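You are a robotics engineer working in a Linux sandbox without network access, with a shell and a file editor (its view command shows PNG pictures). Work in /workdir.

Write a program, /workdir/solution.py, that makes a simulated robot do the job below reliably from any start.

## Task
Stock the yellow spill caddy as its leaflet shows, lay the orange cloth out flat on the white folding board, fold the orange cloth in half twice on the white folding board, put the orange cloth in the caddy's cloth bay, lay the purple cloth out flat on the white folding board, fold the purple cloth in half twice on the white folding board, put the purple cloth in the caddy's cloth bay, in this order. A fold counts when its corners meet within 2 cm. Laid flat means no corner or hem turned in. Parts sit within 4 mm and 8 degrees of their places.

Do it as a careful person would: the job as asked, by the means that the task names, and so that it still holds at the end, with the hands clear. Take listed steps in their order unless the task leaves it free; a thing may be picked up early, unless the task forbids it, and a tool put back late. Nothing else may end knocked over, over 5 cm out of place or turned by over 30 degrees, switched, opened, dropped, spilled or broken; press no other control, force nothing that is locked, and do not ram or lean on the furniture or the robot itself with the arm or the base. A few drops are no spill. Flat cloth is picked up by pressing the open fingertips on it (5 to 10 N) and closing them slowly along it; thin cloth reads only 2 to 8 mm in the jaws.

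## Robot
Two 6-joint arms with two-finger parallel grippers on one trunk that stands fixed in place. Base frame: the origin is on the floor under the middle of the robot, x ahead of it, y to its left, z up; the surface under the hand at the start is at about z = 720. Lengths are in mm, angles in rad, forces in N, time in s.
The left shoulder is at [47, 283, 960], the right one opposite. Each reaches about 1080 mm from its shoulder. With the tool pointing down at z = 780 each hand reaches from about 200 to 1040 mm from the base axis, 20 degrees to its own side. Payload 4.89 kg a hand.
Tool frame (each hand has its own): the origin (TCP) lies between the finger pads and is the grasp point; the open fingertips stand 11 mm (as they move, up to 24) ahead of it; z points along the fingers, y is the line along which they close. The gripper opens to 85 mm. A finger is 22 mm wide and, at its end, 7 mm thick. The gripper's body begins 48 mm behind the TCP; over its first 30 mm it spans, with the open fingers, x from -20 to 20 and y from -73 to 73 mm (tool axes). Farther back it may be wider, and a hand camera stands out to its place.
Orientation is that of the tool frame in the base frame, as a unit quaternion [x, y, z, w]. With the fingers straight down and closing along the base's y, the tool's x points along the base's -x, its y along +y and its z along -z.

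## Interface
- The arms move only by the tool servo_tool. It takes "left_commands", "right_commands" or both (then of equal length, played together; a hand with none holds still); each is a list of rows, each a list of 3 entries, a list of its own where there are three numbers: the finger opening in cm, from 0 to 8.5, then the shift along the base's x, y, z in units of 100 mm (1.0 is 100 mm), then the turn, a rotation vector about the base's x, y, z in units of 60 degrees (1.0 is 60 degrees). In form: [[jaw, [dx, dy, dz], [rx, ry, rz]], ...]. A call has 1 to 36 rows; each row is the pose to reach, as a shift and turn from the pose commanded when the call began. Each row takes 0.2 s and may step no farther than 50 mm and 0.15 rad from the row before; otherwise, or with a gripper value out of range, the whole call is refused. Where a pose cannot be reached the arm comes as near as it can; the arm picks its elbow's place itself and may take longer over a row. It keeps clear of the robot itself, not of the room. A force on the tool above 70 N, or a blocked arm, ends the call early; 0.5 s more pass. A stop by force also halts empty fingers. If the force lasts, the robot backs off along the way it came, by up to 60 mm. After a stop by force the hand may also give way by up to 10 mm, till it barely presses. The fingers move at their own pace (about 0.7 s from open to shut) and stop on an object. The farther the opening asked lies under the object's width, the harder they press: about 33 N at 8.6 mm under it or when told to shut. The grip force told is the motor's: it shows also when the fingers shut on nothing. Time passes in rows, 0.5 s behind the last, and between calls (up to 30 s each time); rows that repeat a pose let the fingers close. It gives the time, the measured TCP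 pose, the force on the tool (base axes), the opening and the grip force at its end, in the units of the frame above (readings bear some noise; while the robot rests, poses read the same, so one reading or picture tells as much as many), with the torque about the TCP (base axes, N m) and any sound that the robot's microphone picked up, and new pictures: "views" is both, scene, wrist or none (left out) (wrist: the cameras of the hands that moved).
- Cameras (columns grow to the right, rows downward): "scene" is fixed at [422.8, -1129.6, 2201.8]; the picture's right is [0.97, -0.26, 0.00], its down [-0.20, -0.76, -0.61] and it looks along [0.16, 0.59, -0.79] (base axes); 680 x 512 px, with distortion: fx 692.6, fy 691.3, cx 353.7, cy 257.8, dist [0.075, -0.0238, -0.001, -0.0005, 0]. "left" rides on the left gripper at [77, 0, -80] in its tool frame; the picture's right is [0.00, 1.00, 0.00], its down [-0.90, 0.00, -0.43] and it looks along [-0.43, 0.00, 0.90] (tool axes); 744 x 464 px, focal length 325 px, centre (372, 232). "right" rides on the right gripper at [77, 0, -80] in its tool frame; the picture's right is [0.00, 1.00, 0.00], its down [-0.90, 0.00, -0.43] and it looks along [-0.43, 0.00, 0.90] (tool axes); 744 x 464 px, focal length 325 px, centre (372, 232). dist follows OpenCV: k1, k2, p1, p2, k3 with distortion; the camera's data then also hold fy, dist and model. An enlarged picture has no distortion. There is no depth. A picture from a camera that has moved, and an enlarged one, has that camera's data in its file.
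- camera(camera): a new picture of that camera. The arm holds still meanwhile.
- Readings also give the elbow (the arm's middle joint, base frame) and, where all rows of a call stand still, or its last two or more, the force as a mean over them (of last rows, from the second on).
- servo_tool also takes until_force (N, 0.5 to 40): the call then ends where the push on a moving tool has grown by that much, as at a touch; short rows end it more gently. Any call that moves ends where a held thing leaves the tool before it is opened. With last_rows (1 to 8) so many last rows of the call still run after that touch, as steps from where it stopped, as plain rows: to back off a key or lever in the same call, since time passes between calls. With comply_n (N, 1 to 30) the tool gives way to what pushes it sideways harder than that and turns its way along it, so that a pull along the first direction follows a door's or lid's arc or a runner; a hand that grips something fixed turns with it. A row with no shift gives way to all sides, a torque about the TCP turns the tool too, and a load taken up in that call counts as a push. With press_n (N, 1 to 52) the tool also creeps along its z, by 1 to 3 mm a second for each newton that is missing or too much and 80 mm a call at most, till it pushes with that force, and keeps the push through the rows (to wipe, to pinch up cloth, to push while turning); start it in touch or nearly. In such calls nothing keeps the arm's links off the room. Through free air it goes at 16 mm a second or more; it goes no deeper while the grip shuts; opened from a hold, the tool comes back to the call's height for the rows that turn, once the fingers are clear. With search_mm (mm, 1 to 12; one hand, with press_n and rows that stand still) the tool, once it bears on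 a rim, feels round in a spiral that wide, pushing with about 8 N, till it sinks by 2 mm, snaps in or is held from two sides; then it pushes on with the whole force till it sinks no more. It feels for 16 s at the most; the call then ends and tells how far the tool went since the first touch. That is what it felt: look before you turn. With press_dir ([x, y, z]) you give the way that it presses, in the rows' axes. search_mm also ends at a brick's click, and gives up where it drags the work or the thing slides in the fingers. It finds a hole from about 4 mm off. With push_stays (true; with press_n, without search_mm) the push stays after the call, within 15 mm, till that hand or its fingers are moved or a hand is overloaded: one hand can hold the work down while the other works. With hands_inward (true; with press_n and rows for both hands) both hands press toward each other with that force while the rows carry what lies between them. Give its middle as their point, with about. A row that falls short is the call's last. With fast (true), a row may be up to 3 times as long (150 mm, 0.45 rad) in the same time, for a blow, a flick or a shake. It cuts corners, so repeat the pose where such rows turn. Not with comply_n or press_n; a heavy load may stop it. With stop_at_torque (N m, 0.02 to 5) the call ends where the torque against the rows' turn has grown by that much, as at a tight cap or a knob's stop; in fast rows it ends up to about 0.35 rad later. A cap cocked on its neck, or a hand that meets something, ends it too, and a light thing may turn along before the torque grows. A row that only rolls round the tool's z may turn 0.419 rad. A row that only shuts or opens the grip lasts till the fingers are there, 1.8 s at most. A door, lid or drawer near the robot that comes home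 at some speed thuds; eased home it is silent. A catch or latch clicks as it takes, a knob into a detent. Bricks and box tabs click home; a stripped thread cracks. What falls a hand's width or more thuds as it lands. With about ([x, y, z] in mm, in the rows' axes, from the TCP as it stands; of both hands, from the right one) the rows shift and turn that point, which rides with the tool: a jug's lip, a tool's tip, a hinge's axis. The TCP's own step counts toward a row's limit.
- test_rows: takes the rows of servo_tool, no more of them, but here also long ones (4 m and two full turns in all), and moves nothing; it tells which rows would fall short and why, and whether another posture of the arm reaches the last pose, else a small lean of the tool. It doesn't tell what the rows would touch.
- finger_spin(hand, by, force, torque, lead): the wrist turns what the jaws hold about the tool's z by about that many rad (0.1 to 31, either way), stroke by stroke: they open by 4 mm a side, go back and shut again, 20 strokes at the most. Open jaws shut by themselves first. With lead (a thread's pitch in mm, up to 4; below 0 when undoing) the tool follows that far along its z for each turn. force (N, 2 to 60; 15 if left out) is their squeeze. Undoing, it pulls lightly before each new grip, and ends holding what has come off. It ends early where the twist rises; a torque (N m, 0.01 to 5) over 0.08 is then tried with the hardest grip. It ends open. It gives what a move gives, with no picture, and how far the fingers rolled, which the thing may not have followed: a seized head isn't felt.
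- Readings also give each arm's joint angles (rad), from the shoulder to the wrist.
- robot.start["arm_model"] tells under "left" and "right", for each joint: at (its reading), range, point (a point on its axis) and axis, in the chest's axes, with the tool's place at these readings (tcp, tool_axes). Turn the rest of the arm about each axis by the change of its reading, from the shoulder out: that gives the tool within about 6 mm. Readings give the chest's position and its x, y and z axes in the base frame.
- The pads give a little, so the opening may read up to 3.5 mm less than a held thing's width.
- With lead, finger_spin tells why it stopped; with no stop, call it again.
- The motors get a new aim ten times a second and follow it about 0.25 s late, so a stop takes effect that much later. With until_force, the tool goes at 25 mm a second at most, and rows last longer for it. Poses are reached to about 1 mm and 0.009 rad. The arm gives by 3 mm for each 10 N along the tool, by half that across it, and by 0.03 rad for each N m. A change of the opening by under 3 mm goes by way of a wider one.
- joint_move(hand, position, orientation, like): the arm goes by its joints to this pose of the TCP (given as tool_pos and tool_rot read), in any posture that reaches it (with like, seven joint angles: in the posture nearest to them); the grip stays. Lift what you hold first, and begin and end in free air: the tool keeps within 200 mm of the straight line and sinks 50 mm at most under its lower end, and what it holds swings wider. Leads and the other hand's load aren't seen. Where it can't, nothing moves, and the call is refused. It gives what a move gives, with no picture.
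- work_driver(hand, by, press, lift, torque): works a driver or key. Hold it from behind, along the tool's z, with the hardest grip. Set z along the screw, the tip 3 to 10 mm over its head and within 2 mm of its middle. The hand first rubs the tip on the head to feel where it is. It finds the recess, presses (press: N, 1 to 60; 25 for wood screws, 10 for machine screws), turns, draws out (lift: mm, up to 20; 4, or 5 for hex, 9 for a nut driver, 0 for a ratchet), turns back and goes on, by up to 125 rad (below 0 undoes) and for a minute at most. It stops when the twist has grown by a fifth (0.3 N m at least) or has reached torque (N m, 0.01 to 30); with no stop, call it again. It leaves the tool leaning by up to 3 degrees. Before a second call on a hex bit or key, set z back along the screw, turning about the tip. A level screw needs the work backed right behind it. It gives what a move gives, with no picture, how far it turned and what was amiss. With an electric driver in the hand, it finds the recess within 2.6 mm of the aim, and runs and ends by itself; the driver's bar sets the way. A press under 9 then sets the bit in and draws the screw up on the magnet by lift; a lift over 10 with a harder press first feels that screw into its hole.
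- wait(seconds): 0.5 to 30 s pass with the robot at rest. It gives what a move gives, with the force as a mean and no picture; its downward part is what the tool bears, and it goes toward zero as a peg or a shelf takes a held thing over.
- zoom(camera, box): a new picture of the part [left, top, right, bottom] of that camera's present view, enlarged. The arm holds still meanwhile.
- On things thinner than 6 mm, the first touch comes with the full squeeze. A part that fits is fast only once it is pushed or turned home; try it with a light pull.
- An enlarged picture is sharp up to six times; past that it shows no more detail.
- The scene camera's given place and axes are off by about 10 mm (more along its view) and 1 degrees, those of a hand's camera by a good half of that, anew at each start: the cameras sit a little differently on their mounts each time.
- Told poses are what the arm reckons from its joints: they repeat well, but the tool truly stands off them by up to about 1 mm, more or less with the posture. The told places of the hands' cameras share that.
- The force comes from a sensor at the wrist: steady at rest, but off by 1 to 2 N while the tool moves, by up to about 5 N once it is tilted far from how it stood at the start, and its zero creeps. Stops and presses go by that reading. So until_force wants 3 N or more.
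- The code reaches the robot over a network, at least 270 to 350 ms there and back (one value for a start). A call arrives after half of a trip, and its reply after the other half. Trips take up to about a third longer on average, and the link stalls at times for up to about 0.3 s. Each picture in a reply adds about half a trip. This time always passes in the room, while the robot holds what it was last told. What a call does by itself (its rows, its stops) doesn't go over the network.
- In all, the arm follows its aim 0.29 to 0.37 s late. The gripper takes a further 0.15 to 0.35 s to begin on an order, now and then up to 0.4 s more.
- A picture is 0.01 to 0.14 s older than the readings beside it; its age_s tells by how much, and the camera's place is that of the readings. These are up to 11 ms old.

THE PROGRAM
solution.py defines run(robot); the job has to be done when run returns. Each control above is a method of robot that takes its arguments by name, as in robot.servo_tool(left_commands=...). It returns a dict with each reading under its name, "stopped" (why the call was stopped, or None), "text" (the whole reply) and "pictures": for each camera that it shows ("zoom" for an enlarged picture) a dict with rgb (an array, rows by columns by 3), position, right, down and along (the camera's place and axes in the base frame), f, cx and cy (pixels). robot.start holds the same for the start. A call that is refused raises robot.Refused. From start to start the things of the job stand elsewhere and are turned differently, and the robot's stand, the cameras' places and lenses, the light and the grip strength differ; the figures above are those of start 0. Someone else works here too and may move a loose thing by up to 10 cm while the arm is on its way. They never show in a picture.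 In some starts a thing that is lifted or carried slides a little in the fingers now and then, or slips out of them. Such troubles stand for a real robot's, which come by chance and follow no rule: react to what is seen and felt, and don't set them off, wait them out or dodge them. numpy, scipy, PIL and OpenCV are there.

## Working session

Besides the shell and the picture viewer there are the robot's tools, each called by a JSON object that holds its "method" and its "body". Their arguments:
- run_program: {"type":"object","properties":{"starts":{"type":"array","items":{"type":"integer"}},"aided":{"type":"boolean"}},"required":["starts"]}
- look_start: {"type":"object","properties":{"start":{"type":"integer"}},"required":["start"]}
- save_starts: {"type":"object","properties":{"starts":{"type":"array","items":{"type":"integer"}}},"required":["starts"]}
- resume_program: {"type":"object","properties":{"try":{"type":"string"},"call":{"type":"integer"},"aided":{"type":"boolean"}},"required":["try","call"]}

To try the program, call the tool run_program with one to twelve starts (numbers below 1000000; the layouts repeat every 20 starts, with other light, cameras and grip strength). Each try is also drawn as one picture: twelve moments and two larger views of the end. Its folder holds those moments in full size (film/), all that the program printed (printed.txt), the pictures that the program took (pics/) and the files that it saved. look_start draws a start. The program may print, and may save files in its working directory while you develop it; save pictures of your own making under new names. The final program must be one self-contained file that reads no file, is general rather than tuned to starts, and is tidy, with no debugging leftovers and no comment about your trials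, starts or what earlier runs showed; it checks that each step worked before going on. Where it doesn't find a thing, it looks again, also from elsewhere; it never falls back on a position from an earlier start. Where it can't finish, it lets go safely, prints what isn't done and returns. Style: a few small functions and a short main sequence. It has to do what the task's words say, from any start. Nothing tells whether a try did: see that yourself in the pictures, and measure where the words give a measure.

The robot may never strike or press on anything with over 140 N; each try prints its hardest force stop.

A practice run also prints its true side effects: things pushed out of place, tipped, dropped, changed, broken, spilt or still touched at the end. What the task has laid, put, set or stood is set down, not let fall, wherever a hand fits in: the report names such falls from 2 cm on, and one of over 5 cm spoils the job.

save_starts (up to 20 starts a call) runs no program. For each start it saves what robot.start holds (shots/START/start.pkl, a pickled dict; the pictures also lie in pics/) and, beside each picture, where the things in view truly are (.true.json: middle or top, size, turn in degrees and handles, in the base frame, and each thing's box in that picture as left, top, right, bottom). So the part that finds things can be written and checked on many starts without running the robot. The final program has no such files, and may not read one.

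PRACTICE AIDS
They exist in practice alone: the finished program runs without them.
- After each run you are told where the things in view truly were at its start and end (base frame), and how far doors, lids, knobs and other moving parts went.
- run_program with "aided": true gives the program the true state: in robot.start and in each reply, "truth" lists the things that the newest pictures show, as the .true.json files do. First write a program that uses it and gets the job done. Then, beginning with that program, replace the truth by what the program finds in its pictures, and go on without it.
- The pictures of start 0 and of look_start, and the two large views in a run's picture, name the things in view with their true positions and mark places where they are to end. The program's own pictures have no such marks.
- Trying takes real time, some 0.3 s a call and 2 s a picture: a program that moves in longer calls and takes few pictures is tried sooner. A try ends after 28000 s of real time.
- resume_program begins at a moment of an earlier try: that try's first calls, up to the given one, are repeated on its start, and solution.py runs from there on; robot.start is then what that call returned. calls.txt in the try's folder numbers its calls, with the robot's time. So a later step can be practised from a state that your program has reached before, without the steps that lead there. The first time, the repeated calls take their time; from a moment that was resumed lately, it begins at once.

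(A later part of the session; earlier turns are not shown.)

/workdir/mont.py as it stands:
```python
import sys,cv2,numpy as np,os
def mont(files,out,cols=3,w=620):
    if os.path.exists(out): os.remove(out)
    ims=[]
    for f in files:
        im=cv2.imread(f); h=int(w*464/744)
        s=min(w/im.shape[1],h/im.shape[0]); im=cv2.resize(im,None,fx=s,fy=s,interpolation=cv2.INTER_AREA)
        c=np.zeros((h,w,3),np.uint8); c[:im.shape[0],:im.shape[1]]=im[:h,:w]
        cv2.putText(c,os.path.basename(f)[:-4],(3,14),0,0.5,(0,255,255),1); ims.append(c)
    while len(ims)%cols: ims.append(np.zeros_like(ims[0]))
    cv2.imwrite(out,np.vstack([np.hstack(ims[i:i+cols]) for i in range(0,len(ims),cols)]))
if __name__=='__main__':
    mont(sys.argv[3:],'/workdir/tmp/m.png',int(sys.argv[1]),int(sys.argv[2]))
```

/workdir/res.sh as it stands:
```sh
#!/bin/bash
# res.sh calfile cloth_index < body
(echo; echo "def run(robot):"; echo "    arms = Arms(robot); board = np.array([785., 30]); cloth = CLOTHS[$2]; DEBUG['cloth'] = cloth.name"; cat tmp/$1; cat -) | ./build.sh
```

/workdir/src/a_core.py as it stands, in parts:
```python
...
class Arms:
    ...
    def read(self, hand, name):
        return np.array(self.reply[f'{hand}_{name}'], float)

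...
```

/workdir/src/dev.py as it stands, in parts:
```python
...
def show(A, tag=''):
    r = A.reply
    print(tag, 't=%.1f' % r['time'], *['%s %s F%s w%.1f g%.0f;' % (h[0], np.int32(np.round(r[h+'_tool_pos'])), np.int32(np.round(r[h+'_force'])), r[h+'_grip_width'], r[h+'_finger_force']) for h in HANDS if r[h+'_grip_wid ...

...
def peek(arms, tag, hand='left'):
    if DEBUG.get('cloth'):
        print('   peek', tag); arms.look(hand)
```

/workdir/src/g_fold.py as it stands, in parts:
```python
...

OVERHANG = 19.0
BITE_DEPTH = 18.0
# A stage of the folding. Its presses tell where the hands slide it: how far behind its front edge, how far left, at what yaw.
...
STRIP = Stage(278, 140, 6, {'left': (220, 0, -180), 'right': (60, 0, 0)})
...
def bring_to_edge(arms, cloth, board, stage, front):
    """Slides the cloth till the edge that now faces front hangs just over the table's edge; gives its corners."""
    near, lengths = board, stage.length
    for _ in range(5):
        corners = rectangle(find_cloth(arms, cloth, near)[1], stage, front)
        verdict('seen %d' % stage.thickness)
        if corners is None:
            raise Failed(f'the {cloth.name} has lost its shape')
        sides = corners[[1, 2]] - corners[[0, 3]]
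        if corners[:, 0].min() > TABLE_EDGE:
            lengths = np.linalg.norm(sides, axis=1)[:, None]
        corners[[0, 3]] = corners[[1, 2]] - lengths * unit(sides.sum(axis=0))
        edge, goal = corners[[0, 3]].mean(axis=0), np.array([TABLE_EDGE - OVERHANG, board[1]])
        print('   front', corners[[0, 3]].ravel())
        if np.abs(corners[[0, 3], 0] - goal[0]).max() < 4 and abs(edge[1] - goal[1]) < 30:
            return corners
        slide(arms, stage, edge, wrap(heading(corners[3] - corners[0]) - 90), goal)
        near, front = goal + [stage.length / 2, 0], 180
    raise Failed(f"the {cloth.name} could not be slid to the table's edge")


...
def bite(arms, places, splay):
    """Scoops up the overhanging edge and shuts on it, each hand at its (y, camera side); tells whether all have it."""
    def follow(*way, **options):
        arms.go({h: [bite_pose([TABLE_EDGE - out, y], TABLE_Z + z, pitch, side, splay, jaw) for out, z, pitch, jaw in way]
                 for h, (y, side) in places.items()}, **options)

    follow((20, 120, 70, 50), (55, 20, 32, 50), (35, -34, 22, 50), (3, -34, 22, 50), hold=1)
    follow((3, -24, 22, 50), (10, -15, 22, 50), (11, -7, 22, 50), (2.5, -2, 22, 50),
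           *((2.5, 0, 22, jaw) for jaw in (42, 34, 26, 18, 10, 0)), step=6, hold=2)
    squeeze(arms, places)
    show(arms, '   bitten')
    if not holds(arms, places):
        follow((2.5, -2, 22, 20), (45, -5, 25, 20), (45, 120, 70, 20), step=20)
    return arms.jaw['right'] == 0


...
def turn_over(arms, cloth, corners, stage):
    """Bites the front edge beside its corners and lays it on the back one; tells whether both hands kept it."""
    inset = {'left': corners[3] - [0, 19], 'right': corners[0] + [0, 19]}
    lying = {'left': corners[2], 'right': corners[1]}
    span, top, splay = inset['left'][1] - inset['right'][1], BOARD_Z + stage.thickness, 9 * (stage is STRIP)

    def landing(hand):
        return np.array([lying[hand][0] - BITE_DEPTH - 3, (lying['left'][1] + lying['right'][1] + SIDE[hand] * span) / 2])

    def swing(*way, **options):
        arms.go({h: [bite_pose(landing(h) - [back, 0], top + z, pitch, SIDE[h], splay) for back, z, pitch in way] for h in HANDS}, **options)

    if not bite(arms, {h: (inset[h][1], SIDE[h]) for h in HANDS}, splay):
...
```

```bash
cd /workdir && cat src/d_stock.py; cat tmp/full.py tmp/clothonly.py; sed -n '/^def lay_flat/,$p' old/src_pinchfold/g_fold.py; cat smoke.py tmp/script.py
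```

```text
# ---------------------------------------------------------------- stocking the caddy

# How a tube lies: the middle of its cap's top, and the bearing and rise of its axis toward the cap.
Lie = namedtuple('Lie', 'top bearing rise')
# How the hand holds a tube: its lean from the axis, and the TCP's place under the top and beside the axis.
Grip = namedtuple('Grip', 'lean depth aside')
# The caddy, and where the other tubes stand (None if that is not known).
Scene = namedtuple('Scene', 'caddy others')


def hand_pose(lie, grip):
    frame = spin(lie.bearing) * Rot.from_euler('y', 90 - lie.rise, degrees=True)
    return lie.top + frame.apply([-grip.aside, 0, -grip.depth]), frame * ori(0, grip.lean)


def in_hole(tube, hole, yaw, lift=0.0):
    return Lie(at(hole, BAY_Z + tube.height + lift), yaw, 90)


def ground(points, scene, margin=2.0):
    """Height of whatever is under these points."""
    offset = points[..., :2] - scene.caddy.centre
    along, across = offset @ toward(scene.caddy.yaw), offset @ toward(scene.caddy.yaw - 90)
    z = np.where((np.abs(along) < CADDY_HALF[0] + margin) & (np.abs(across) < CADDY_HALF[1] + margin), CADDY_TOP, TABLE_Z)
    z = np.where((np.abs(along) < BAY_HALF[0] - margin) & (np.abs(across - BAY_ROW) < BAY_HALF[1] - margin), BAY_Z, z)
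    for tube, xy in scene.others.items():
        if xy is not None:
            z = np.where(np.linalg.norm(points[..., :2] - xy, axis=-1) < tube.radius + margin + 2, BAY_Z + tube.height, z)
    return z


def clearance(pos, rot, jaw, scene):
    """The least height of the hand over what is under it."""
    tip, half = tip_length(jaw), jaw / 2
    finger = [(11, half, tip), (11, half + 7, tip), (11, half + 13, tip - 7), (11, half + 13, tip - 38),
              (14, half + 33, tip - 46), (18, 70, -65), (38, 20, -100)]
    edge = np.vstack([np.linspace(a, b, 5) for a, b in zip(finger, finger[1:])])
    boxes = [(x, y, z) for x, z in ((70, -95), (88, -83), (98, -104), (-52, -83), (-52, -121)) for y in (-20, 0, 20)]
    points = pos + rot.apply(np.vstack([edge * [x, y, 1] for x in (-1, -0.5, 0, 0.5, 1) for y in (-1, 1)] + [boxes]))
    return (points[:, 2] - ground(points, scene)).min()


def locate_caddy(arms):
    for spot, yaw in (([820, -420], -80), ([820, -420], 0), ([780, -520], -40), ([800, -250], -30)):
        view = look_at(arms, 'right', at(spot, CADDY_TOP), 350, yaw, -12)
        caddy = find_caddy(view, Caddy(np.array(spot, float), 0.0))
        if caddy is not None:
            return caddy
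    raise Failed('the caddy was not found')


def survey(arms, tube, caddy):
    """Looks over the tubes and the caddy; gives the scene and where this tube seems to stand."""
    spot = np.array([800, -240])
    view = look_at(arms, 'right', at(spot, 780), 320, -90, -5)
    caddy = find_caddy(view, caddy, 6) or locate_caddy(arms)
    turn = TUBES.index(tube)
    others = {other: caddy.place(other.hole, HOLE_ROW) for other in TUBES[:turn]}
    others.update({other: find_tube(view, other, spot, 300) for other in TUBES[turn:]})
    print('   survey', caddy, round(DEBUG['caddy'], 2), list(others.values())[turn:])
    return Scene(caddy, others), others.pop(tube)


def inspect(arms, tube, xy, foot):
    """The tube's top and its label's bearing, if a close look shows it upright at this place; else None."""
    view = look_at(arms, 'right', at(xy, foot + tube.height - 20), 220, -60, 10)
    seen = find_tube(view, tube, xy, 15, foot)
    print('   inspect', seen, round(DEBUG['tube'][0][0], 2))
    if seen is None or np.linalg.norm(seen - xy) > 4.5:
        return None
    return at(seen, foot + tube.height), find_label(view, tube, seen, foot)


def search_tube(arms, tube, near):
    """Finds how the tube lies or stands, looking at this place first and then all over the table."""
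    for spot in (near, [800, -280], [700, -500], [920, -500], [700, -100], [900, -100]):
        views = [look_at(arms, 'right', at(spot, TABLE_Z) + 25 * at(toward(yaw), 0), 330, yaw, -8) for yaw in (-70, 30)]
        score, guess = fit_tube(views, tube, np.array(spot), 170)
        print('   search', spot, round(score, 2), guess)
        if score < 0.3:
            continue
        views = [look_at(arms, 'right', at(guess, 750), 250, yaw, 8) for yaw in (55, -5, -65)]
        score, guess = fit_tube(views, tube, guess, 25)
        print('   closer', round(score, 2), guess)
        if score > 0.5:
            guess[4] = 90 if guess[4] > 82 else 0 if abs(guess[4]) < 4 else guess[4]
            foot, axis = tube_ends(tube, guess[None])
            return Lie((foot + tube.height * axis)[0], *guess[3:])
    raise Failed(f'the {tube.name} was not found')


def close_on(arms, tube, pos, rot, jaw, careful=False):
    """Comes down on the tube with open fingers and grips it."""
    arms.go({'right': [(pos + 45 * UP, rot, jaw)]}, step=30)
    if arms.go({'right': (pos, rot, jaw)}, step=22, hold=1, **({'until_force': 10} if careful else {})):
        raise Failed(f'the fingers met something at the {tube.name}')
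    arms.go({'right': (pos, rot, 0)}, hold=1)
    show(arms, '   gripped')
    if abs(arms.width('right') + 1 - 2 * tube.radius) > 3:
        raise Failed(f'the {tube.name} was not gripped')


def grip_upright(arms, tube, top, label, scene):
    """Grips a standing tube by its cap; gives the grip and the yaw in the hole that best sets the label."""
    row, jaw = scene.caddy.yaw, 2 * tube.radius + 18
    hole, turn = scene.caddy.place(tube.hole, HOLE_ROW), wrap(row + 180 - label)
    options = []
    for yaw in range(-70, 71, 5):
        hole_yaw = row + np.clip(wrap(yaw - row) + turn, -35, 35)
        grips = (Grip(lean, 8, 0) for lean in range(0, 45, 4))
        grip = next((g for g in grips if all(in_reach('right', *hand_pose(lie, g)) for lie in (
            Lie(top + [6, 0, 112], yaw, 90), in_hole(tube, hole + [6, 0], hole_yaw, 108)))), None)
        if grip is not None:
            tight = max(0, 3 - clearance(*hand_pose(Lie(top, yaw, 90), grip), jaw, scene))
            options.append((abs(wrap(yaw + turn - hole_yaw)) + 0.5 * grip.lean + 0.1 * abs(yaw) + 10 * tight, yaw, hole_yaw, grip))
    if not options:
        raise Failed(f'the {tube.name} or its hole is out of reach')
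    _, yaw, hole_yaw, grip = min(options)
    arms.go({'right': (at(top, max(top[2] + 50, SAFE_Z - 15)), ori(yaw, grip.lean), jaw + 12)}, hold=1)
    xy = find_tube(arms.look('right'), tube, top, 8, top[2] - tube.height)
    if xy is None:
        raise Failed(f'the {tube.name} is no longer there')
    print('   upright', xy, 'label', round(wrap(label - 270)), 'yaws', yaw, round(hole_yaw), grip, round(min(options)[0]))
    close_on(arms, tube, *hand_pose(Lie(at(xy, top[2]), yaw, 90), grip), jaw)
    return grip, hole_yaw


def roll_clear(arms, tube, lie, scene):
    """Rolls a lying tube away from the wall beside it with the shut fingertips."""
    middle = lie.top - tube.height / 2 * (spin(lie.bearing) * Rot.from_euler('y', -lie.rise, degrees=True)).apply([1, 0, 0])
    away = min((lie.bearing + 90, lie.bearing - 90), key=lambda a: ground(
        middle[:2] + np.arange(tube.radius, tube.radius + 60)[:, None] * toward(a), scene, 0).mean())
    rot = ori(wrap(away, 180))
    starts = [middle + at(back * toward(away), tube.radius + 22) for back in range(-7, 10)]
    start = max(starts, key=lambda pos: min(0, clearance(pos, rot, 0, scene)))
    arms.go({'right': [(at(start, SAFE_Z), rot, 0), (start + 14 * UP, rot, 0)]})
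    arms.go({'right': (start - 6 * UP, rot, 0)}, step=3, until_force=3)
    show(arms, '   rolling')
    end = arms.pos['right'] + at(45 * toward(away), -0.5)
    arms.go({'right': [(end, rot, 0)]}, step=7)
    arms.go({'right': (at(end, SAFE_Z), rot, 85)})


def grip_fallen(arms, tube, lie, scene):
    """Grips a lying tube, if it can then be stood up by its cap and else by its middle; None if it is boxed in."""
    jaw, options = min(85, 2 * tube.radius + 16), []
    for tilt, turn, aside, shift in product((-45, -30, -15, 0, 15, 30), (0, -8, 8), range(0, 19, 2), (0, -5, 5)):
        lean = 90 - lie.rise + tilt
        for depth in (10,) if lean <= 50 else (tube.height / 2, 15, tube.height - 15):
            grip, spot = Grip(lean, depth, aside), lie._replace(bearing=lie.bearing + turn)
            pos, rot = hand_pose(lie, grip)[0] + at(shift * toward(lie.bearing + 90), 0), hand_pose(spot, grip)[1]
            cost = (lean > 50) * (40 + abs(tilt)) + abs(lean - 40) / 4 + 3 * abs(turn) + aside + abs(shift) + abs(depth - 40) / 4
            options.append((cost, grip, pos, rot))
    for _, grip, pos, rot in sorted(options, key=lambda option: option[0]):
        if (grip.lean >= 0 and clearance(pos, rot, jaw, scene) > 0.5
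                and in_reach('right', pos, rot) and in_reach('right', pos + 60 * UP, rot)):
            print('   fallen', lie, grip, pos)
            arms.go({'right': (at(pos, SAFE_Z + 15), rot, jaw)})
            close_on(arms, tube, pos, rot, jaw, careful=True)
            return grip
    return None


def lay_in_bay(arms, tube, grip, caddy):
    """Lays the held tube down in the empty bay, the cap toward the robot."""
    bearing = min(caddy.yaw + 150, 160)
    top = at(caddy.place(-40, BAY_ROW) + tube.height / 2 * toward(bearing), BAY_Z + tube.radius)
    pos, rot = hand_pose(Lie(top, bearing, 0), grip)
    arms.go({'right': [(at(arms.pos['right'], SAFE_Z + 15), None, None), (at(pos, SAFE_Z + 15), rot, None),
                       (pos + 22 * UP, rot, None)]}, step=30)
    arms.go({'right': (pos - 6 * UP, rot, None)}, step=5, until_force=4)
    release(arms, tube)
    return top


def release(arms, tube):
    arms.go({'right': (None, None, 2 * tube.radius + 16)}, hold=2)
    arms.go({'right': (at(arms.pos['right'], max(SAFE_Z + 10, arms.pos['right'][2])), None, None)}, step=30)


def carry_to_hole(arms, tube, grip, yaw, scene):
    """Carries the held tube, low if the way is free, and sights its hole; gives the caddy and the hole."""
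    caddy, start = scene.caddy, arms.pos['right']
    beside = caddy.place(tube.hole - 30, HOLE_ROW - 62)
    way = np.linspace(start[:2], beside, 60)
    free = grip.lean < 28 and grip.aside == 0 and all(
        xy is not None and np.linalg.norm(way - xy, axis=1).min() > tube.radius + other.radius + 14
        for other, xy in scene.others.items())
    pos, rot = hand_pose(in_hole(tube, beside, yaw, 46 if free else 108), grip)
    arms.go({'right': [(at(start, max(pos[2], start[2] + 20)), None, None), (pos, rot, None)]}, step=30, hold=1)
    for _ in range(3):
        hole = find_hole(arms.look('right'), tube, caddy.place(tube.hole, HOLE_ROW))
        print('   hole', 'low' if free else 'high', caddy.place(tube.hole, HOLE_ROW), hole, round(DEBUG['hole'], 2))
        if hole is not None:
            return caddy, hole
        arms.go({'right': (at(arms.pos['right'], 960), None, None)})
        caddy = locate_caddy(arms)
        beside = caddy.place(tube.hole - 40, HOLE_ROW - 75)
        arms.go({'right': (*hand_pose(in_hole(tube, beside, yaw, 108), grip), None)}, hold=1)
    raise Failed(f'the hole for the {tube.name} was not found')


def push_home(arms, tube, grip, yaw, hole):
    """Lowers the held tube into its hole, feeling for it if the tube lands on the rim, and lets go."""
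    seat, rot = hand_pose(in_hole(tube, hole, yaw), grip)
    arms.go({'right': [(at(seat, arms.pos['right'][2]), rot, None),
                       (at(seat, min(arms.pos['right'][2], seat[2] + 46)), rot, None)]}, step=25, hold=1)
    arms.go({'right': (seat - 10 * UP, rot, None)}, step=5, until_force=8)
    show(arms, '   down %.1f' % (arms.pos['right'][2] - seat[2]))
    if arms.pos['right'][2] > seat[2] + 6:
        arms.go({'right': (None, None, None)}, hold=3, press_n=10, press_dir=[0, 0, -1], search_mm=7)
        show(arms, '   search %.1f' % (arms.pos['right'][2] - seat[2]))
    if arms.pos['right'][2] > seat[2] + 18:
        raise Failed(f'the {tube.name} did not go into its hole')
    release(arms, tube)


def set_label(arms, tube, hole, scene):
    """Checks that the tube stands in its hole, and turns it there till its label faces as on the leaflet."""
    for _ in range(5):
        found = inspect(arms, tube, hole, BAY_Z)
        if found is None:
            raise Failed(f'the {tube.name} is not in its hole')
        print('   label off', round(wrap(scene.caddy.yaw + 180 - found[1])), found[0][:2] - hole)
        if abs(wrap(scene.caddy.yaw + 180 - found[1])) < 6:
            return
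        grip, yaw = grip_upright(arms, tube, *found, scene)
        arms.go({'right': (arms.pos['right'] + 3 * UP, ori(yaw, grip.lean), None)}, hold=1)
        arms.go({'right': (arms.pos['right'] - 8 * UP, None, None)}, step=4, until_force=6)
        release(arms, tube)


def put_down(arms, tube, grip, caddy):
    """Ends a failed attempt: a tube that is still held is stood in the bay, and the hand goes up."""
    if grip is not None and grip.lean <= 50 and arms.jaw['right'] == 0 and arms.width('right') > 2 * tube.radius - 4:
        pos, rot = hand_pose(in_hole(tube, caddy.place(0, BAY_ROW), caddy.yaw), grip)
        high = max(arms.pos['right'][2], pos[2] + 108)
        arms.go({'right': [(at(arms.pos['right'], high), None, None), (at(pos, high), rot, None), (pos + 40 * UP, rot, None)]})
        arms.go({'right': (pos - 15 * UP, rot, None)}, step=5, until_force=5)
    release(arms, tube)


def stock_tube(arms, tube, caddy):
    """Brings one tube into its hole, from wherever it stands or has fallen; gives the caddy's pose."""
    last_seen = None
    for _ in range(9):
        grip = None
        try:
            scene, xy = survey(arms, tube, caddy)
            caddy, hole = scene.caddy, scene.caddy.place(tube.hole, HOLE_ROW)
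            found = None if xy is None else inspect(arms, tube, xy, float(ground(xy, scene, 0)))
            if found is None:
                lie = search_tube(arms, tube, next(p[:2] for p in (last_seen, xy, caddy.centre) if p is not None))
                last_seen = lie.top
                found = inspect(arms, tube, lie.top[:2], lie.top[2] - tube.height) if lie.rise == 90 else None
            if found is not None and np.linalg.norm(found[0][:2] - hole) < 5 and found[0][2] < BAY_Z + tube.height + 8:
                hole = found[0][:2]
            else:
                grip, yaw = grip_upright(arms, tube, *found, scene) if found else (grip_fallen(arms, tube, lie, scene), caddy.yaw)
                if grip is None:
                    roll_clear(arms, tube, lie, scene)
                    continue
                if grip.lean > 50:
                    last_seen = lay_in_bay(arms, tube, grip, caddy)
                    continue
                caddy, hole = carry_to_hole(arms, tube, grip, yaw, scene)
                push_home(arms, tube, grip, yaw, hole)
            set_label(arms, tube, hole, scene._replace(caddy=caddy))
            return caddy
        except Failed as trouble:
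            print('TROUBLE', tube.name, trouble, arms.pos['right'], arms.reply['time'])
            last_seen = arms.pos['right']
            put_down(arms, tube, grip, caddy)
    raise Failed(f'the {tube.name} is not in its hole')


def stock_caddy(arms):
    caddy = locate_caddy(arms)
    for tube in TUBES:
        caddy = stock_tube(arms, tube, caddy)
    park(arms, 'right')
    return caddy

def run(robot):
    global THICK_RIDGE
    arms = Arms(robot); DEBUG['cap'] = 1150
    variant = int(abs(arms.pos['left'][0]) * 10) % 4
    try:
        park(arms, *HANDS)
        board = np.mean([calibrate(arms, hand) for hand in HANDS], axis=0)
        print('CAL', board, arms.mount, arms.gain)
        caddy = stock_caddy(arms)
        print('CADDY', caddy, arms.reply['time'])
        for cloth, along in zip(CLOTHS, (78, -78)):
            DEBUG['cloth'] = cloth.name; DEBUG.pop('true', None)
            THICK_RIDGE = [Ridge(56, 15, 9, 7), Ridge(42, 15, 9, 7), Ridge(56, 15, 5, 7), Ridge(42, 15, 5, 7)][variant % 4]
            print('VARIANT', cloth.name, THICK_RIDGE); variant += 1
            caddy = stow_cloth(arms, cloth, board, caddy, along)
            print('DONE', cloth.name, arms.reply['time'])
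    except (Failed, robot.Refused) as trouble:
        print('Not done:', trouble)
    park(arms, *HANDS)

def run(robot):
    arms = Arms(robot); DEBUG.update(cap=400, again=True, uncover=int(abs(arms.pos['left'][0]) * 10) % 2, cloth='orange cloth')
    try:
        park(arms, *HANDS)
        board = np.mean([calibrate(arms, hand) for hand in HANDS], axis=0)
        print('UNCOVER', DEBUG['uncover']); print('CAL', board, arms.mount, arms.gain)
        stow_cloth(arms, CLOTHS[0], board, None, 78)
    except (Failed, robot.Refused) as trouble:
        print('ended', trouble)
"""Runs solution.py on a kinematic mock with a scripted cloth, to catch Python errors and bad rows."""
import os, sys, pickle, builtins, dis, types, numpy as np, cv2
from scipy.spatial.transform import Rotation as Rot
os.chdir('/workdir/tmp'); open('log.txt','w').close()
G={}; code=compile(open('/workdir/solution.py').read(),'solution.py','exec'); exec(code,G)
def names(c):
    for i in dis.get_instructions(c):
        if i.opname in('LOAD_GLOBAL',) and i.argval not in G and not hasattr(builtins,i.argval): print('UNDEFINED',i.argval,c.co_name)
    for k in c.co_consts:
        if isinstance(k,types.CodeType): names(k)
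names(code)
class Mock:
    class Refused(Exception): pass
    def __init__(s):
        s.start=pickle.load(open('/workdir/shots/4/start.pkl','rb')); s.r={k:v for k,v in s.start.items() if k not in('pictures','truth')}; s.r['stopped']=None; s.r['text']=''; s.rows=0
    def servo_tool(s,**k):
        for h in('left','right'):
            C=k.get(h+'_commands')
            if not C: continue
            p0=np.array(s.r[h+'_tool_pos']); R0=Rot.from_quat(s.r[h+'_tool_rot']); p,R=p0,R0; assert len(C)<=36
            for j,d,w in C:
                q,Q=p0+np.array(d)*100,Rot.from_rotvec(np.array(w)*np.pi/3)*R0
                assert np.linalg.norm(q-p)<=50 and (Q*R.inv()).magnitude()<=0.15 and 0<=j<=8.5,(h,q,p,(Q*R.inv()).magnitude(),j)
                st,roll=G['posture'](h,q,Q)
                if st>803 or abs(roll)>171: s.warn.add((h,sys._getframe(3).f_code.co_name,sys._getframe(4).f_code.co_name,'stretch' if st>803 else 'roll',tuple(np.int32(q//50*50).tolist())))
                p,R=q,Q
            s.r.update({h+'_tool_pos':p.tolist(),h+'_tool_rot':R.as_quat().tolist(),h+'_grip_width':max(2.4,j*10),h+'_finger_force':30*(j==0)})
        s.r['time']+=0.2*len(C or k['left_commands'])+0.9
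        return dict(s.r)
    warn=set()
    def camera(s,camera,box=None):
        R=Rot.from_quat(s.r[camera+'_tool_rot']); pic=dict(s.start['pictures'][camera])
        pic.update(position=np.array(s.r[camera+'_tool_pos'])+R.apply([77,0,-80]),right=R.apply([0,1,0]),down=R.apply([-.903,0,-.43]),along=R.apply([-.43,0,.903]))
        return {'pictures':{camera:pic,'zoom':pic}}
    zoom=camera
def ring(P):
    P=np.array(P,float); return np.vstack([np.linspace(a,b,int(np.linalg.norm(b-a)),endpoint=False) for a,b in zip(P,np.roll(P,-1,0))])
def rect(c,a,b,yaw=0):
    u,v=G['toward'](yaw),G['toward'](yaw+90); return ring([np.array(c)+i*a/2*u+j*b/2*v for i,j in((-1,-1),(1,-1),(1,1),(-1,1))])
exec(open('/workdir/tmp/script.py').read())
m=Mock(); G['run'](m); print('smoke ok',round(m.r['time']),sorted(m.warn))
seq=[rect([790,28],275,275),rect([700,28],275,275),rect([765,30],138,277),rect([700,30],277,138),rect([765,30],138,138),rect([631,30],138,138)]
def fc(arms,*a):
    if not seq: G['DEBUG']['cap']=0; raise G['Failed']('end')
    return None,seq.pop(0)
G['find_cloth']=fc
G['corner_near']=lambda view,cloth,c,*w: c._replace()
G['doubt']=lambda v,o,c: max(c.angle-90,0)/15
G['calibrate']=lambda *a: np.array([785.,30])
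G['stock_caddy']=G['locate_caddy']=lambda *a: G['Caddy'](np.array([891.,-396]),-2.)
```

```bash
cd /workdir && sed -n '/^def run/,$p' solution.py; ls runs | tail -5; sed -n '/^def stow_cloth/,$p' old/src_pinchfold/g_fold.py; cat tmp/seq.sh short.sh lastlog.sh; cat tmp/cal0.txt
```

```text
def run(robot):
    arms = Arms(robot); board = np.array([785., 30]); cloth = CLOTHS[0]; DEBUG['cloth'] = cloth.name
    arms.mount['left'] = np.array([2.044, -3.601, -7.301, 0.178, -0.415, -0.419]); arms.gain['left'] = np.array([1.103, 1.229, 1.408])
    arms.mount['right'] = np.array([-1.105, 2.612, 16.958, -0.052, 0.579, -0.033]); arms.gain['right'] = np.array([1.321, 1.383, 1.505])
    def corners():
        arms.look('left'); return np.array(DEBUG['true']['own_corners'])
    def follow(*way, **options):
        arms.go({h: [bite_pose([TABLE_EDGE - out, Y[h]], TABLE_Z + z, pitch, SIDE[h], 0, jaw) for out, z, pitch, jaw in way] for h in HANDS}, **options)
    def shut(z, out=2.5): follow(*((out, z, 22, jaw) for jaw in (42, 34, 26, 18, 10, 0)), hold=2)
    try:
        t = corners()
        slide(arms, FLAT, t[1:3, :2].mean(axis=0), heading(t[1] - t[2]) - 90, np.array([580 - 13, 30]))
        t = corners(); Y = {'left': t[1, 1] - 19, 'right': t[2, 1] + 19}
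        follow((20, 120, 70, 50), (55, 20, 32, 50), (35, -30, 22, 50), (2.5, -30, 22, 50), hold=1)
        for pull in (4, 4, 0):
            print('---'); arms.look('left'); arms.look('right')
            follow((2.5, -8, 22, 50), (3.5, -2, 22, 50), (2.5, 4, 22, 50), step=6, hold=1)
            show(arms, 'scooped'); arms.look('left'); arms.look('right')
            shut(4); show(arms, 'shut'); arms.look('left'); arms.look('right')
            if pull:
                follow((2.5 + pull, 3, 22, 0), hold=1)
                follow((2.5 + pull, -5, 22, 20), (2.5 + pull, -30, 22, 50), (2.5, -30, 22, 50), step=8, hold=2)
        print('deepen')
        follow((12, 3, 22, 0), step=6, hold=1); follow((12, 1, 22, 7), hold=3); follow((2.5, 3, 22, 7), step=4, hold=1); follow((2.5, 4, 22, 0), hold=3)
        show(arms, 'deep'); arms.look('left'); arms.look('right')
    except (Failed, robot.Refused) as e:
        print('FAILED', e, arms.reply['text'])
060_start0
061_start0
062_start0
063_start0
064_start0
def stow_cloth(arms, cloth, board, caddy, along):
    """Looks at the cloth again and again, each time making the next move that it is ready for."""
    near, last_move, last_area, folds = [800, 320], None, 0, 0
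    for _ in range(40):
        if arms.reply['time'] > DEBUG.get('cap', 1e9): raise Failed('time cap')
        try:
            view, outline = find_cloth(arms, cloth, near)
            near = board
            verdict('seen %d' % folds)
            if lies_flat(outline, board):
                folds, last_move = 1, fold
                fold_once(arms, cloth, outline, board)
            elif folds and is_folded(outline, CLOTH_SIZE):
                folds = 2
                fold_again(arms, cloth, outline, board)
            elif folds == 2 and is_folded(outline, CLOTH_SIZE / 2) and not DEBUG.get('again'):
                if in_bay(outline, caddy):
                    return caddy
                caddy = locate_caddy(arms)
                near = caddy.place(along, BAY_ROW)
                put_in_bay(arms, cloth, outline, caddy, along)
            else:
                folds = 0
                last_move = open_out(arms, cloth, view, outline, board, last_move, last_area)
            last_area = area(outline)
        except Failed as trouble:
            print('TROUBLE', cloth.name, trouble, arms.reply['time'])
            last_move = drag if let_go(arms, board) else last_move
    raise Failed(f'the {cloth.name} is not folded in the bay')
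#!/bin/bash
for d in /workdir/runs/$1_start*; do echo -n "${d##*start}: "; awk '/^UNCOVER|^VARIANT/{printf "v%s ", $2} /^== seen/{ if ($3>0) printf "%s[%s %s %s %s %s %s] ", $6,$9,$10,$11,$12,$13,$14; else printf "%s ", $6} /DRAG/{printf "D "} /FETCH/{printf "fe "} /SWEEP/{printf "SW "} /SPREAD/{printf "%s ", $2} /FOLDED/{printf "FOLD "} /lying False/{printf "re "} /CARRY/{printf "BAY "} /^DONE/{printf "DONE(%d) ", $4} /TROUBLE/{printf "! "}' <(sed 's/\[ */[/; /^== seen/s/[][]//g' $d/log.txt); echo; done
#!/bin/bash
# short.sh [rundir]: the log without the routine lines
d=${1:-$(ls -d /workdir/runs/* | tail -1)}; grep -v "moved\|press\|rubbed" $d/log.txt | sed 's/F\[[^]]*\]//g; s/  */ /g; s/ d \[.*//' | cut -c1-140
#!/bin/bash
d=$(ls -d /workdir/runs/* | tail -1); echo $d; cut -c1-190 $d/log.txt
python3 /workdir/mont.py ${1:-4} ${2:-420} $(ls $d/pics/*.png | grep -v 000_ | ${3:-cat})
    arms.mount['left'] = np.array([2.044, -3.601, -7.301, 0.178, -0.415, -0.419]); arms.gain['left'] = np.array([1.103, 1.229, 1.408])
    arms.mount['right'] = np.array([-1.105, 2.612, 16.958, -0.052, 0.579, -0.033]); arms.gain['right'] = np.array([1.321, 1.383, 1.505])
```

```bash
cd /workdir && python3 - <<'E'
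import re
p='src/g_fold.py'; s=open(p).read()
s=s.replace("OVERHANG = 19.0\nBITE_DEPTH = 18.0","OVERHANG = 14.5\nBITE_DEPTH = 14.0")
s=s.replace("""    follow((20, 120, 70, 50), (55, 20, 32, 50), (35, -34, 22, 50), (3, -34, 22, 50), hold=1)
    follow((3, -24, 22, 50), (10, -15, 22, 50), (11, -7, 22, 50), (2.5, -2, 22, 50),
           *((2.5, 0, 22, jaw) for jaw in (42, 34, 26, 18, 10, 0)), step=6, hold=2)
""","""    follow((20, 120, 70, 50), (55, 20, 32, 50), (35, -30, 22, 50), (2.5, -30, 22, 50), hold=1)
    follow((2.5, -8, 22, 50), (3.5, -2, 22, 50), *((2.5, 4, 22, jaw) for jaw in (50, 42, 34, 26, 18, 10, 0)), step=6, hold=2)
""")
s=s.replace("9 * (stage is STRIP)","14 * (stage is STRIP)")
s=s.replace("goal[0]).max() < 4 and","goal[0]).max() < 3 and")
s=s.replace("""    show(arms, '   bitten')
""","""    show(arms, '   bitten'); [peek(arms, 'bitten', h) for h in places]
""")
open(p,'w').write(s)
E
sed -i 's/rect(\[700,28\]/rect([703,28]/; s/rect(\[700,30\]/rect([704,30]/; s/rect(\[631,30\]/rect([634.5,30]/' tmp/script.py
./res.sh cal0.txt 0 < tmp/t1.txt && python3 smoke.py && cat tmp/log.txt | tail -5
```

```text
smoke ok 102 []
   peek hang
   peek over
   in bay t=96.1 r [ 781 -383  761] F[0 0 0] w2.4 g30; 
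   peek in
FAILED end 
```

{"method": "resume_program", "body": {"try": "044_start0", "call": 104, "aided": true}}

```text
start 0: the program ran to its end; ended at 421 s after 91 calls; force stops 0; side effects: none; picture: runs/065_start0/film.png
truly, at the start (base frame, mm): spill caddy middle [798.0, -406.0, 735.0], turned -102.0 degrees; granule shaker middle [936.0, -196.0, 772.0], turned -97.0 degrees; degreaser bottle middle [741.0, -199.0, 767.0], turned -84.0 degrees; glove tube middle [620.0, -204.0, 762.0], turned -105.0 degrees; waste bag tube middle [879.0, -211.0, 762.0], turned -90.0 degrees; test strip tube middle [834.0, -180.0, 755.0], turned -93.0 degrees; bag tie tube middle [692.0, -209.0, 757.0], turned -108.0 degrees; orange cloth middle [704.0, 321.0, 736.0], its own corners [[745.0, 402.0, 721.0], [621.0, 398.0, 721.0], [648.0, 230.0, 724.0], [787.0, 245.0, 747.0]], 34% lying open; white folding board top [785.0, 30.0, 723.0], turned -90.0 degrees; caddy's cloth bay top [805.0, -376.0, 724.0], turned -102.0 degrees; purple cloth middle [919.0, 318.0, 733.0], its own corners [[958.0, 425.0, 732.0], [866.0, 414.0, 721.0], [864.0, 229.0, 721.0], [1009.0, 255.0, 721.0]], 34% lying open
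truly, at the end (base frame, mm): spill caddy middle [798.0, -406.0, 735.0], turned -102.0 degrees; granule shaker middle [936.0, -196.0, 772.0], turned -97.0 degrees; degreaser bottle middle [741.0, -199.0, 767.0], turned -84.0 degrees; glove tube middle [620.0, -204.0, 762.0], turned -105.0 degrees; waste bag tube middle [879.0, -211.0, 762.0], turned -90.0 degrees; test strip tube middle [834.0, -180.0, 755.0], turned -93.0 degrees; bag tie tube middle [692.0, -209.0, 757.0], turned -108.0 degrees; orange cloth middle [642.0, 20.0, 727.0], its own corners [[586.0, -69.0, 724.0], [590.0, -63.0, 728.0], [596.0, -60.0, 733.0], [581.0, -40.0, 729.0]], 27% lying open; white folding board top [785.0, 30.0, 723.0], turned -90.0 degrees; caddy's cloth bay top [805.0, -376.0, 724.0], turned -102.0 degrees; purple cloth middle [919.0, 318.0, 733.0], its own corners [[958.0, 425.0, 732.0], [866.0, 414.0, 721.0], [864.0, 229.0, 721.0], [1009.0, 255.0, 721.0]], 34% lying open
```

```bash
cd /workdir && cut -c1-190 runs/065_start0/log.txt; ls runs/065_start0/pics/*.png | xargs -n1 basename | tr '\n' ' '
```

```text
      true [[928, 171, 732], [653, 161, 726], [658, -116, 729], [930, -106, 724]] open 0.99 top 734.0 d [275 394 277 277 385 272]
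   rectangle? [266.6 275.6 272.6 276.8] 13.8 0.93
== seen 3 orange open 0.99 top 734.0 [272 275 277 277 385 394]
   front [ 659.6 -113.6  655.7  161.8]
   press t=211.0 l [757 120 740] F[0 0 4] w72.4 g1; r [759 -70 740] F[ 0 -1  2] w72.1 g0; 
   slid t=213.8 l [665 125 740] F[ 1 -1  4] w72.4 g1; r [665 -65 740] F[1 0 3] w72.4 g1; 
      true [[838, 174, 731], [568, 167, 708], [565, -108, 718], [837, -103, 724]] open 0.97 top 733.0 d [271 393 277 275 381 272]
   rectangle? [262.4 275.5 263.5 270.8] 12.6 0.91
== seen 3 orange open 0.97 top 733.0 [271 272 275 277 381 393]
   front [ 565.6 -107.6  564.   167.7]
   bitten t=234.9 l [555 149 732] F[-1  0  2] w1.9 g33; r [556 -88 734] F[-1 -1  2] w1.6 g33; 
   peek bitten
      true [[837, 175, 730], [562, 165, 730], [566, -109, 729], [837, -103, 724]] open 0.98 top 732.0 d [275 393 278 274 384 271]
   peek bitten
   swung t=240.5 l [786 155 806] F[ 0  0 -1] w1.6 g32; r [780 -83 805] F[0 0 0] w1.6 g32; 
      true [[843, 173, 733], [785, 170, 799], [778, -104, 794], [835, -103, 724]] open 0.52 top 799.0 d [ 88 291 276 274 287  90]
   close look [836.6 173.6] [(([842.1, 170.4]), -141, 63, (1.3))]
   close look [ 832.1 -101.9] [(([ 832.6, -100.1]), 138, 85, (0.4))]
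   landed t=244.1 l [831 154 759] F[ 1  0 -1] w1.6 g33; r [821 -84 759] F[ 0 -1  1] w1.6 g33; 
   peek landed
      true [[855, 173, 727], [829, 169, 753], [819, -104, 749], [835, -103, 724]] open 0.5 top 753.0 d [ 37 280 277 273 274  30]
   FOLDED
      true [[855, 173, 725], [847, 168, 738], [828, -107, 730], [835, -103, 724]] open 0.5 top 739.0 d [ 16 281 277 276 272  10]
   rectangle? [280.5 138.1 286.5 130.5] 7.5 0.93
== seen 6 orange open 0.5 top 739.0 [ 10  16 272 276 277 281]
   front [ 836.1 -107.3  697.7 -108.4]
   press t=265.2 l [765 116 743] F[ 0 -1 -1] w72.1 g0; r [767 -52 744] F[0 0 0] w72.4 g0; 
   slid t=269.4 l [790  30 742] F[0 1 2] w72.4 g1; r [621  30 742] F[ 0 -2  3] w72.4 g1; 
      true [[850, -57, 726], [844, -50, 738], [566, -33, 724], [572, -44, 720]] open 0.51 top 738.0 d [ 15 285 278 279 273  13]
   rectangle? [275.7 137.5 284.4 134.6] 8.1 0.94
== seen 6 orange open 0.51 top 738.0 [ 13  15 273 278 279 285]
   front [566.  -41.5 563.1  96.3]
   bitten t=294.4 l [554  84 733] F[ 0 -1  2] w2.4 g33; r [554 -29 733] F[-1 -1  3] w2.4 g33; 
   peek bitten
      true [[848, -56, 725], [842, -48, 738], [565, -30, 729], [571, -42, 726]] open 0.51 top 738.0 d [ 16 284 277 278 271  14]
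   peek bitten
   swung t=300.2 l [798  69 811] F[ 0 -1 -1] w2.4 g32; r [795 -43 810] F[0 0 0] w2.4 g33; 
      true [[858, -53, 726], [852, -46, 738], [793, -43, 797], [792, -56, 792]] open 0.27 top 797.0 d [15 97 93 83 81 14]
   close look [849.3  81.9] [(([845.,  89.]), -136, 88, (2.1))]
   close look [846.1 -55.6] [(([854.5, -55.4]), 137, 75, (0.7))]
   landed t=303.9 l [833  74 764] F[1 0 0] w2.4 g33; r [843 -39 765] F[0 0 2] w2.4 g33; 
   peek landed
      true [[866, -51, 726], [859, -46, 734], [840, -40, 752], [839, -52, 747]] open 0.26 top 752.0 d [12 38 34 27 25 13]
   FOLDED
      true [[865, -56, 726], [860, -50, 730], [862, -44, 737], [849, -56, 733]] open 0.27 top 745.0 d [ 9 17 17  9 13 18]
   rectangle? [131.5 144.5 143.9 139. ] 10.6 0.96
== seen 12 orange open 0.27 top 745.0 [ 9  9 13 17 17 18]
   front [866.  -55.  721.4 -57.3]
   press t=329.0 r [792  13 748] F[0 0 0] w72.4 g0; 
   slid t=334.1 r [636  31 742] F[1 0 2] w72.4 g1; 
      true [[586, -70, 724], [590, -64, 728], [596, -61, 733], [582, -41, 730]] open 0.27 top 746.0 d [ 8 16 30  8 24 25]
   rectangle? [138.4 138.2 137.1 150.3] 7.6 0.96
== seen 12 orange open 0.27 top 746.0 [ 8  8 16 24 25 30]
   front [590.9 -60.1 556.5  74. ]
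   press t=353.2 r [642  24 748] F[-1  0  0] w72.4 g0; 
   slid t=355.0 r [635  29 743] F[ 0 -1  0] w72.4 g1; 
      true [[586, -70, 724], [590, -64, 728], [596, -60, 733], [581, -41, 729]] open 0.27 top 746.0 d [ 8 17 30  9 25 25]
   rectangle? [138.  138.5 136.2 150.2] 7.6 0.96
== seen 12 orange open 0.27 top 746.0 [ 8  9 17 25 25 30]
   front [591.4 -59.9 556.8  74.5]
   press t=374.6 r [642  25 748] F[0 0 1] w72.4 g0; 
   slid t=376.4 r [636  30 744] F[ 0 -1  0] w72.4 g0; 
   rectangle? [139.  137.9 141.6 145.6] 7.6 0.96
== seen 12 orange open 0.27 top 746.0 [ 8  9 17 25 25 30]
   front [592.1 -61.7 557.6  71.8]
   press t=395.6 r [643  22 748] F[0 0 0] w72.4 g0; 
   slid t=397.4 r [635  31 744] F[1 0 0] w72.4 g0; 
      true [[586, -69, 724], [590, -63, 728], [596, -60, 733], [581, -40, 729]] open 0.27 top 746.0 d [ 8 16 30  8 25 25]
   rectangle? [138.5 138.3 136.  150.5] 7.7 0.96
== seen 12 orange open 0.27 top 746.0 [ 8  8 16 25 25 30]
   front [591.2 -59.3 557.2  75. ]
   press t=417.0 r [642  25 748] F[0 0 1] w72.4 g0; 
   slid t=418.8 r [635  29 745] F[1 0 0] w72.4 g0; 
FAILED the orange cloth could not be slid to the table's edge time: 420.4
left_tool_pos: [600.1, 400.1, 979.6]
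left_tool_rot: [0.0, 1.0, 0.0, 0.0]
left_force: [-0.1, -0.6, 0.1]
left_torque: [0.14, -0.03, -0.01]
left_grip_width: 85.3
left_finger_force: 0.0
left_joint angles: [-0.21, 0.15, 0.0, 1.83, 1.98, 1.57, -0.21]
left_elbow: [124.9, 427.1, 1380.0]
right_tool_pos: [635.2, 29.0, 809.7]
right_tool_rot: [-0.00, 1.0, -0.00, 0.00]
right_force: [0.3, 0.1, -0.6]
right_torque: [-0.02, 0.05, 0.0]
right_grip_width: 72.4
right_finger_force: 0.1
right_joint angles: [0.47, 0.75, 0.0, 1.40, 2.16, 1.57, 0.47]
right_elbow: [314.9, -280.0, 1269.0]
right joints allow a turn about the tool's z of: [2.44, -3.49]
chest position: [0.0, 0.1, 960.0]
chest axes: [[1.0, 0.0, 0.00], [0.0, 1.0, 0.0], [-0.00, 0.0, 1.0]]
131_zoom.png 133_left.png 134_zoom.png 142_left.png 143_zoom.png 147_left.png 148_right.png 150_left.png 151_right.png 154_left.png 160_left.png 161_zoom.png 169_left.png 170_zoom.png 175_left.png 176_right.png 178_left.png 179_right.png 181_left.png 187_left.png 188_zoom.png 197_left.png 198_zoom.png 207_left.png 208_zoom.png 217_left.png 218_zoom.png 227_left.png 228_zoom.png 
```

```bash
cd /workdir && d=runs/065_start0/pics; python3 mont.py 4 480 $d/143_zoom.png $d/147_left.png $d/154_left.png $d/161_zoom.png $d/170_zoom.png $d/175_left.png $d/176_right.png $d/178_left.png $d/179_right.png $d/181_left.png $d/188_zoom.png $d/198_zoom.png
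```

```text
(no output)
```

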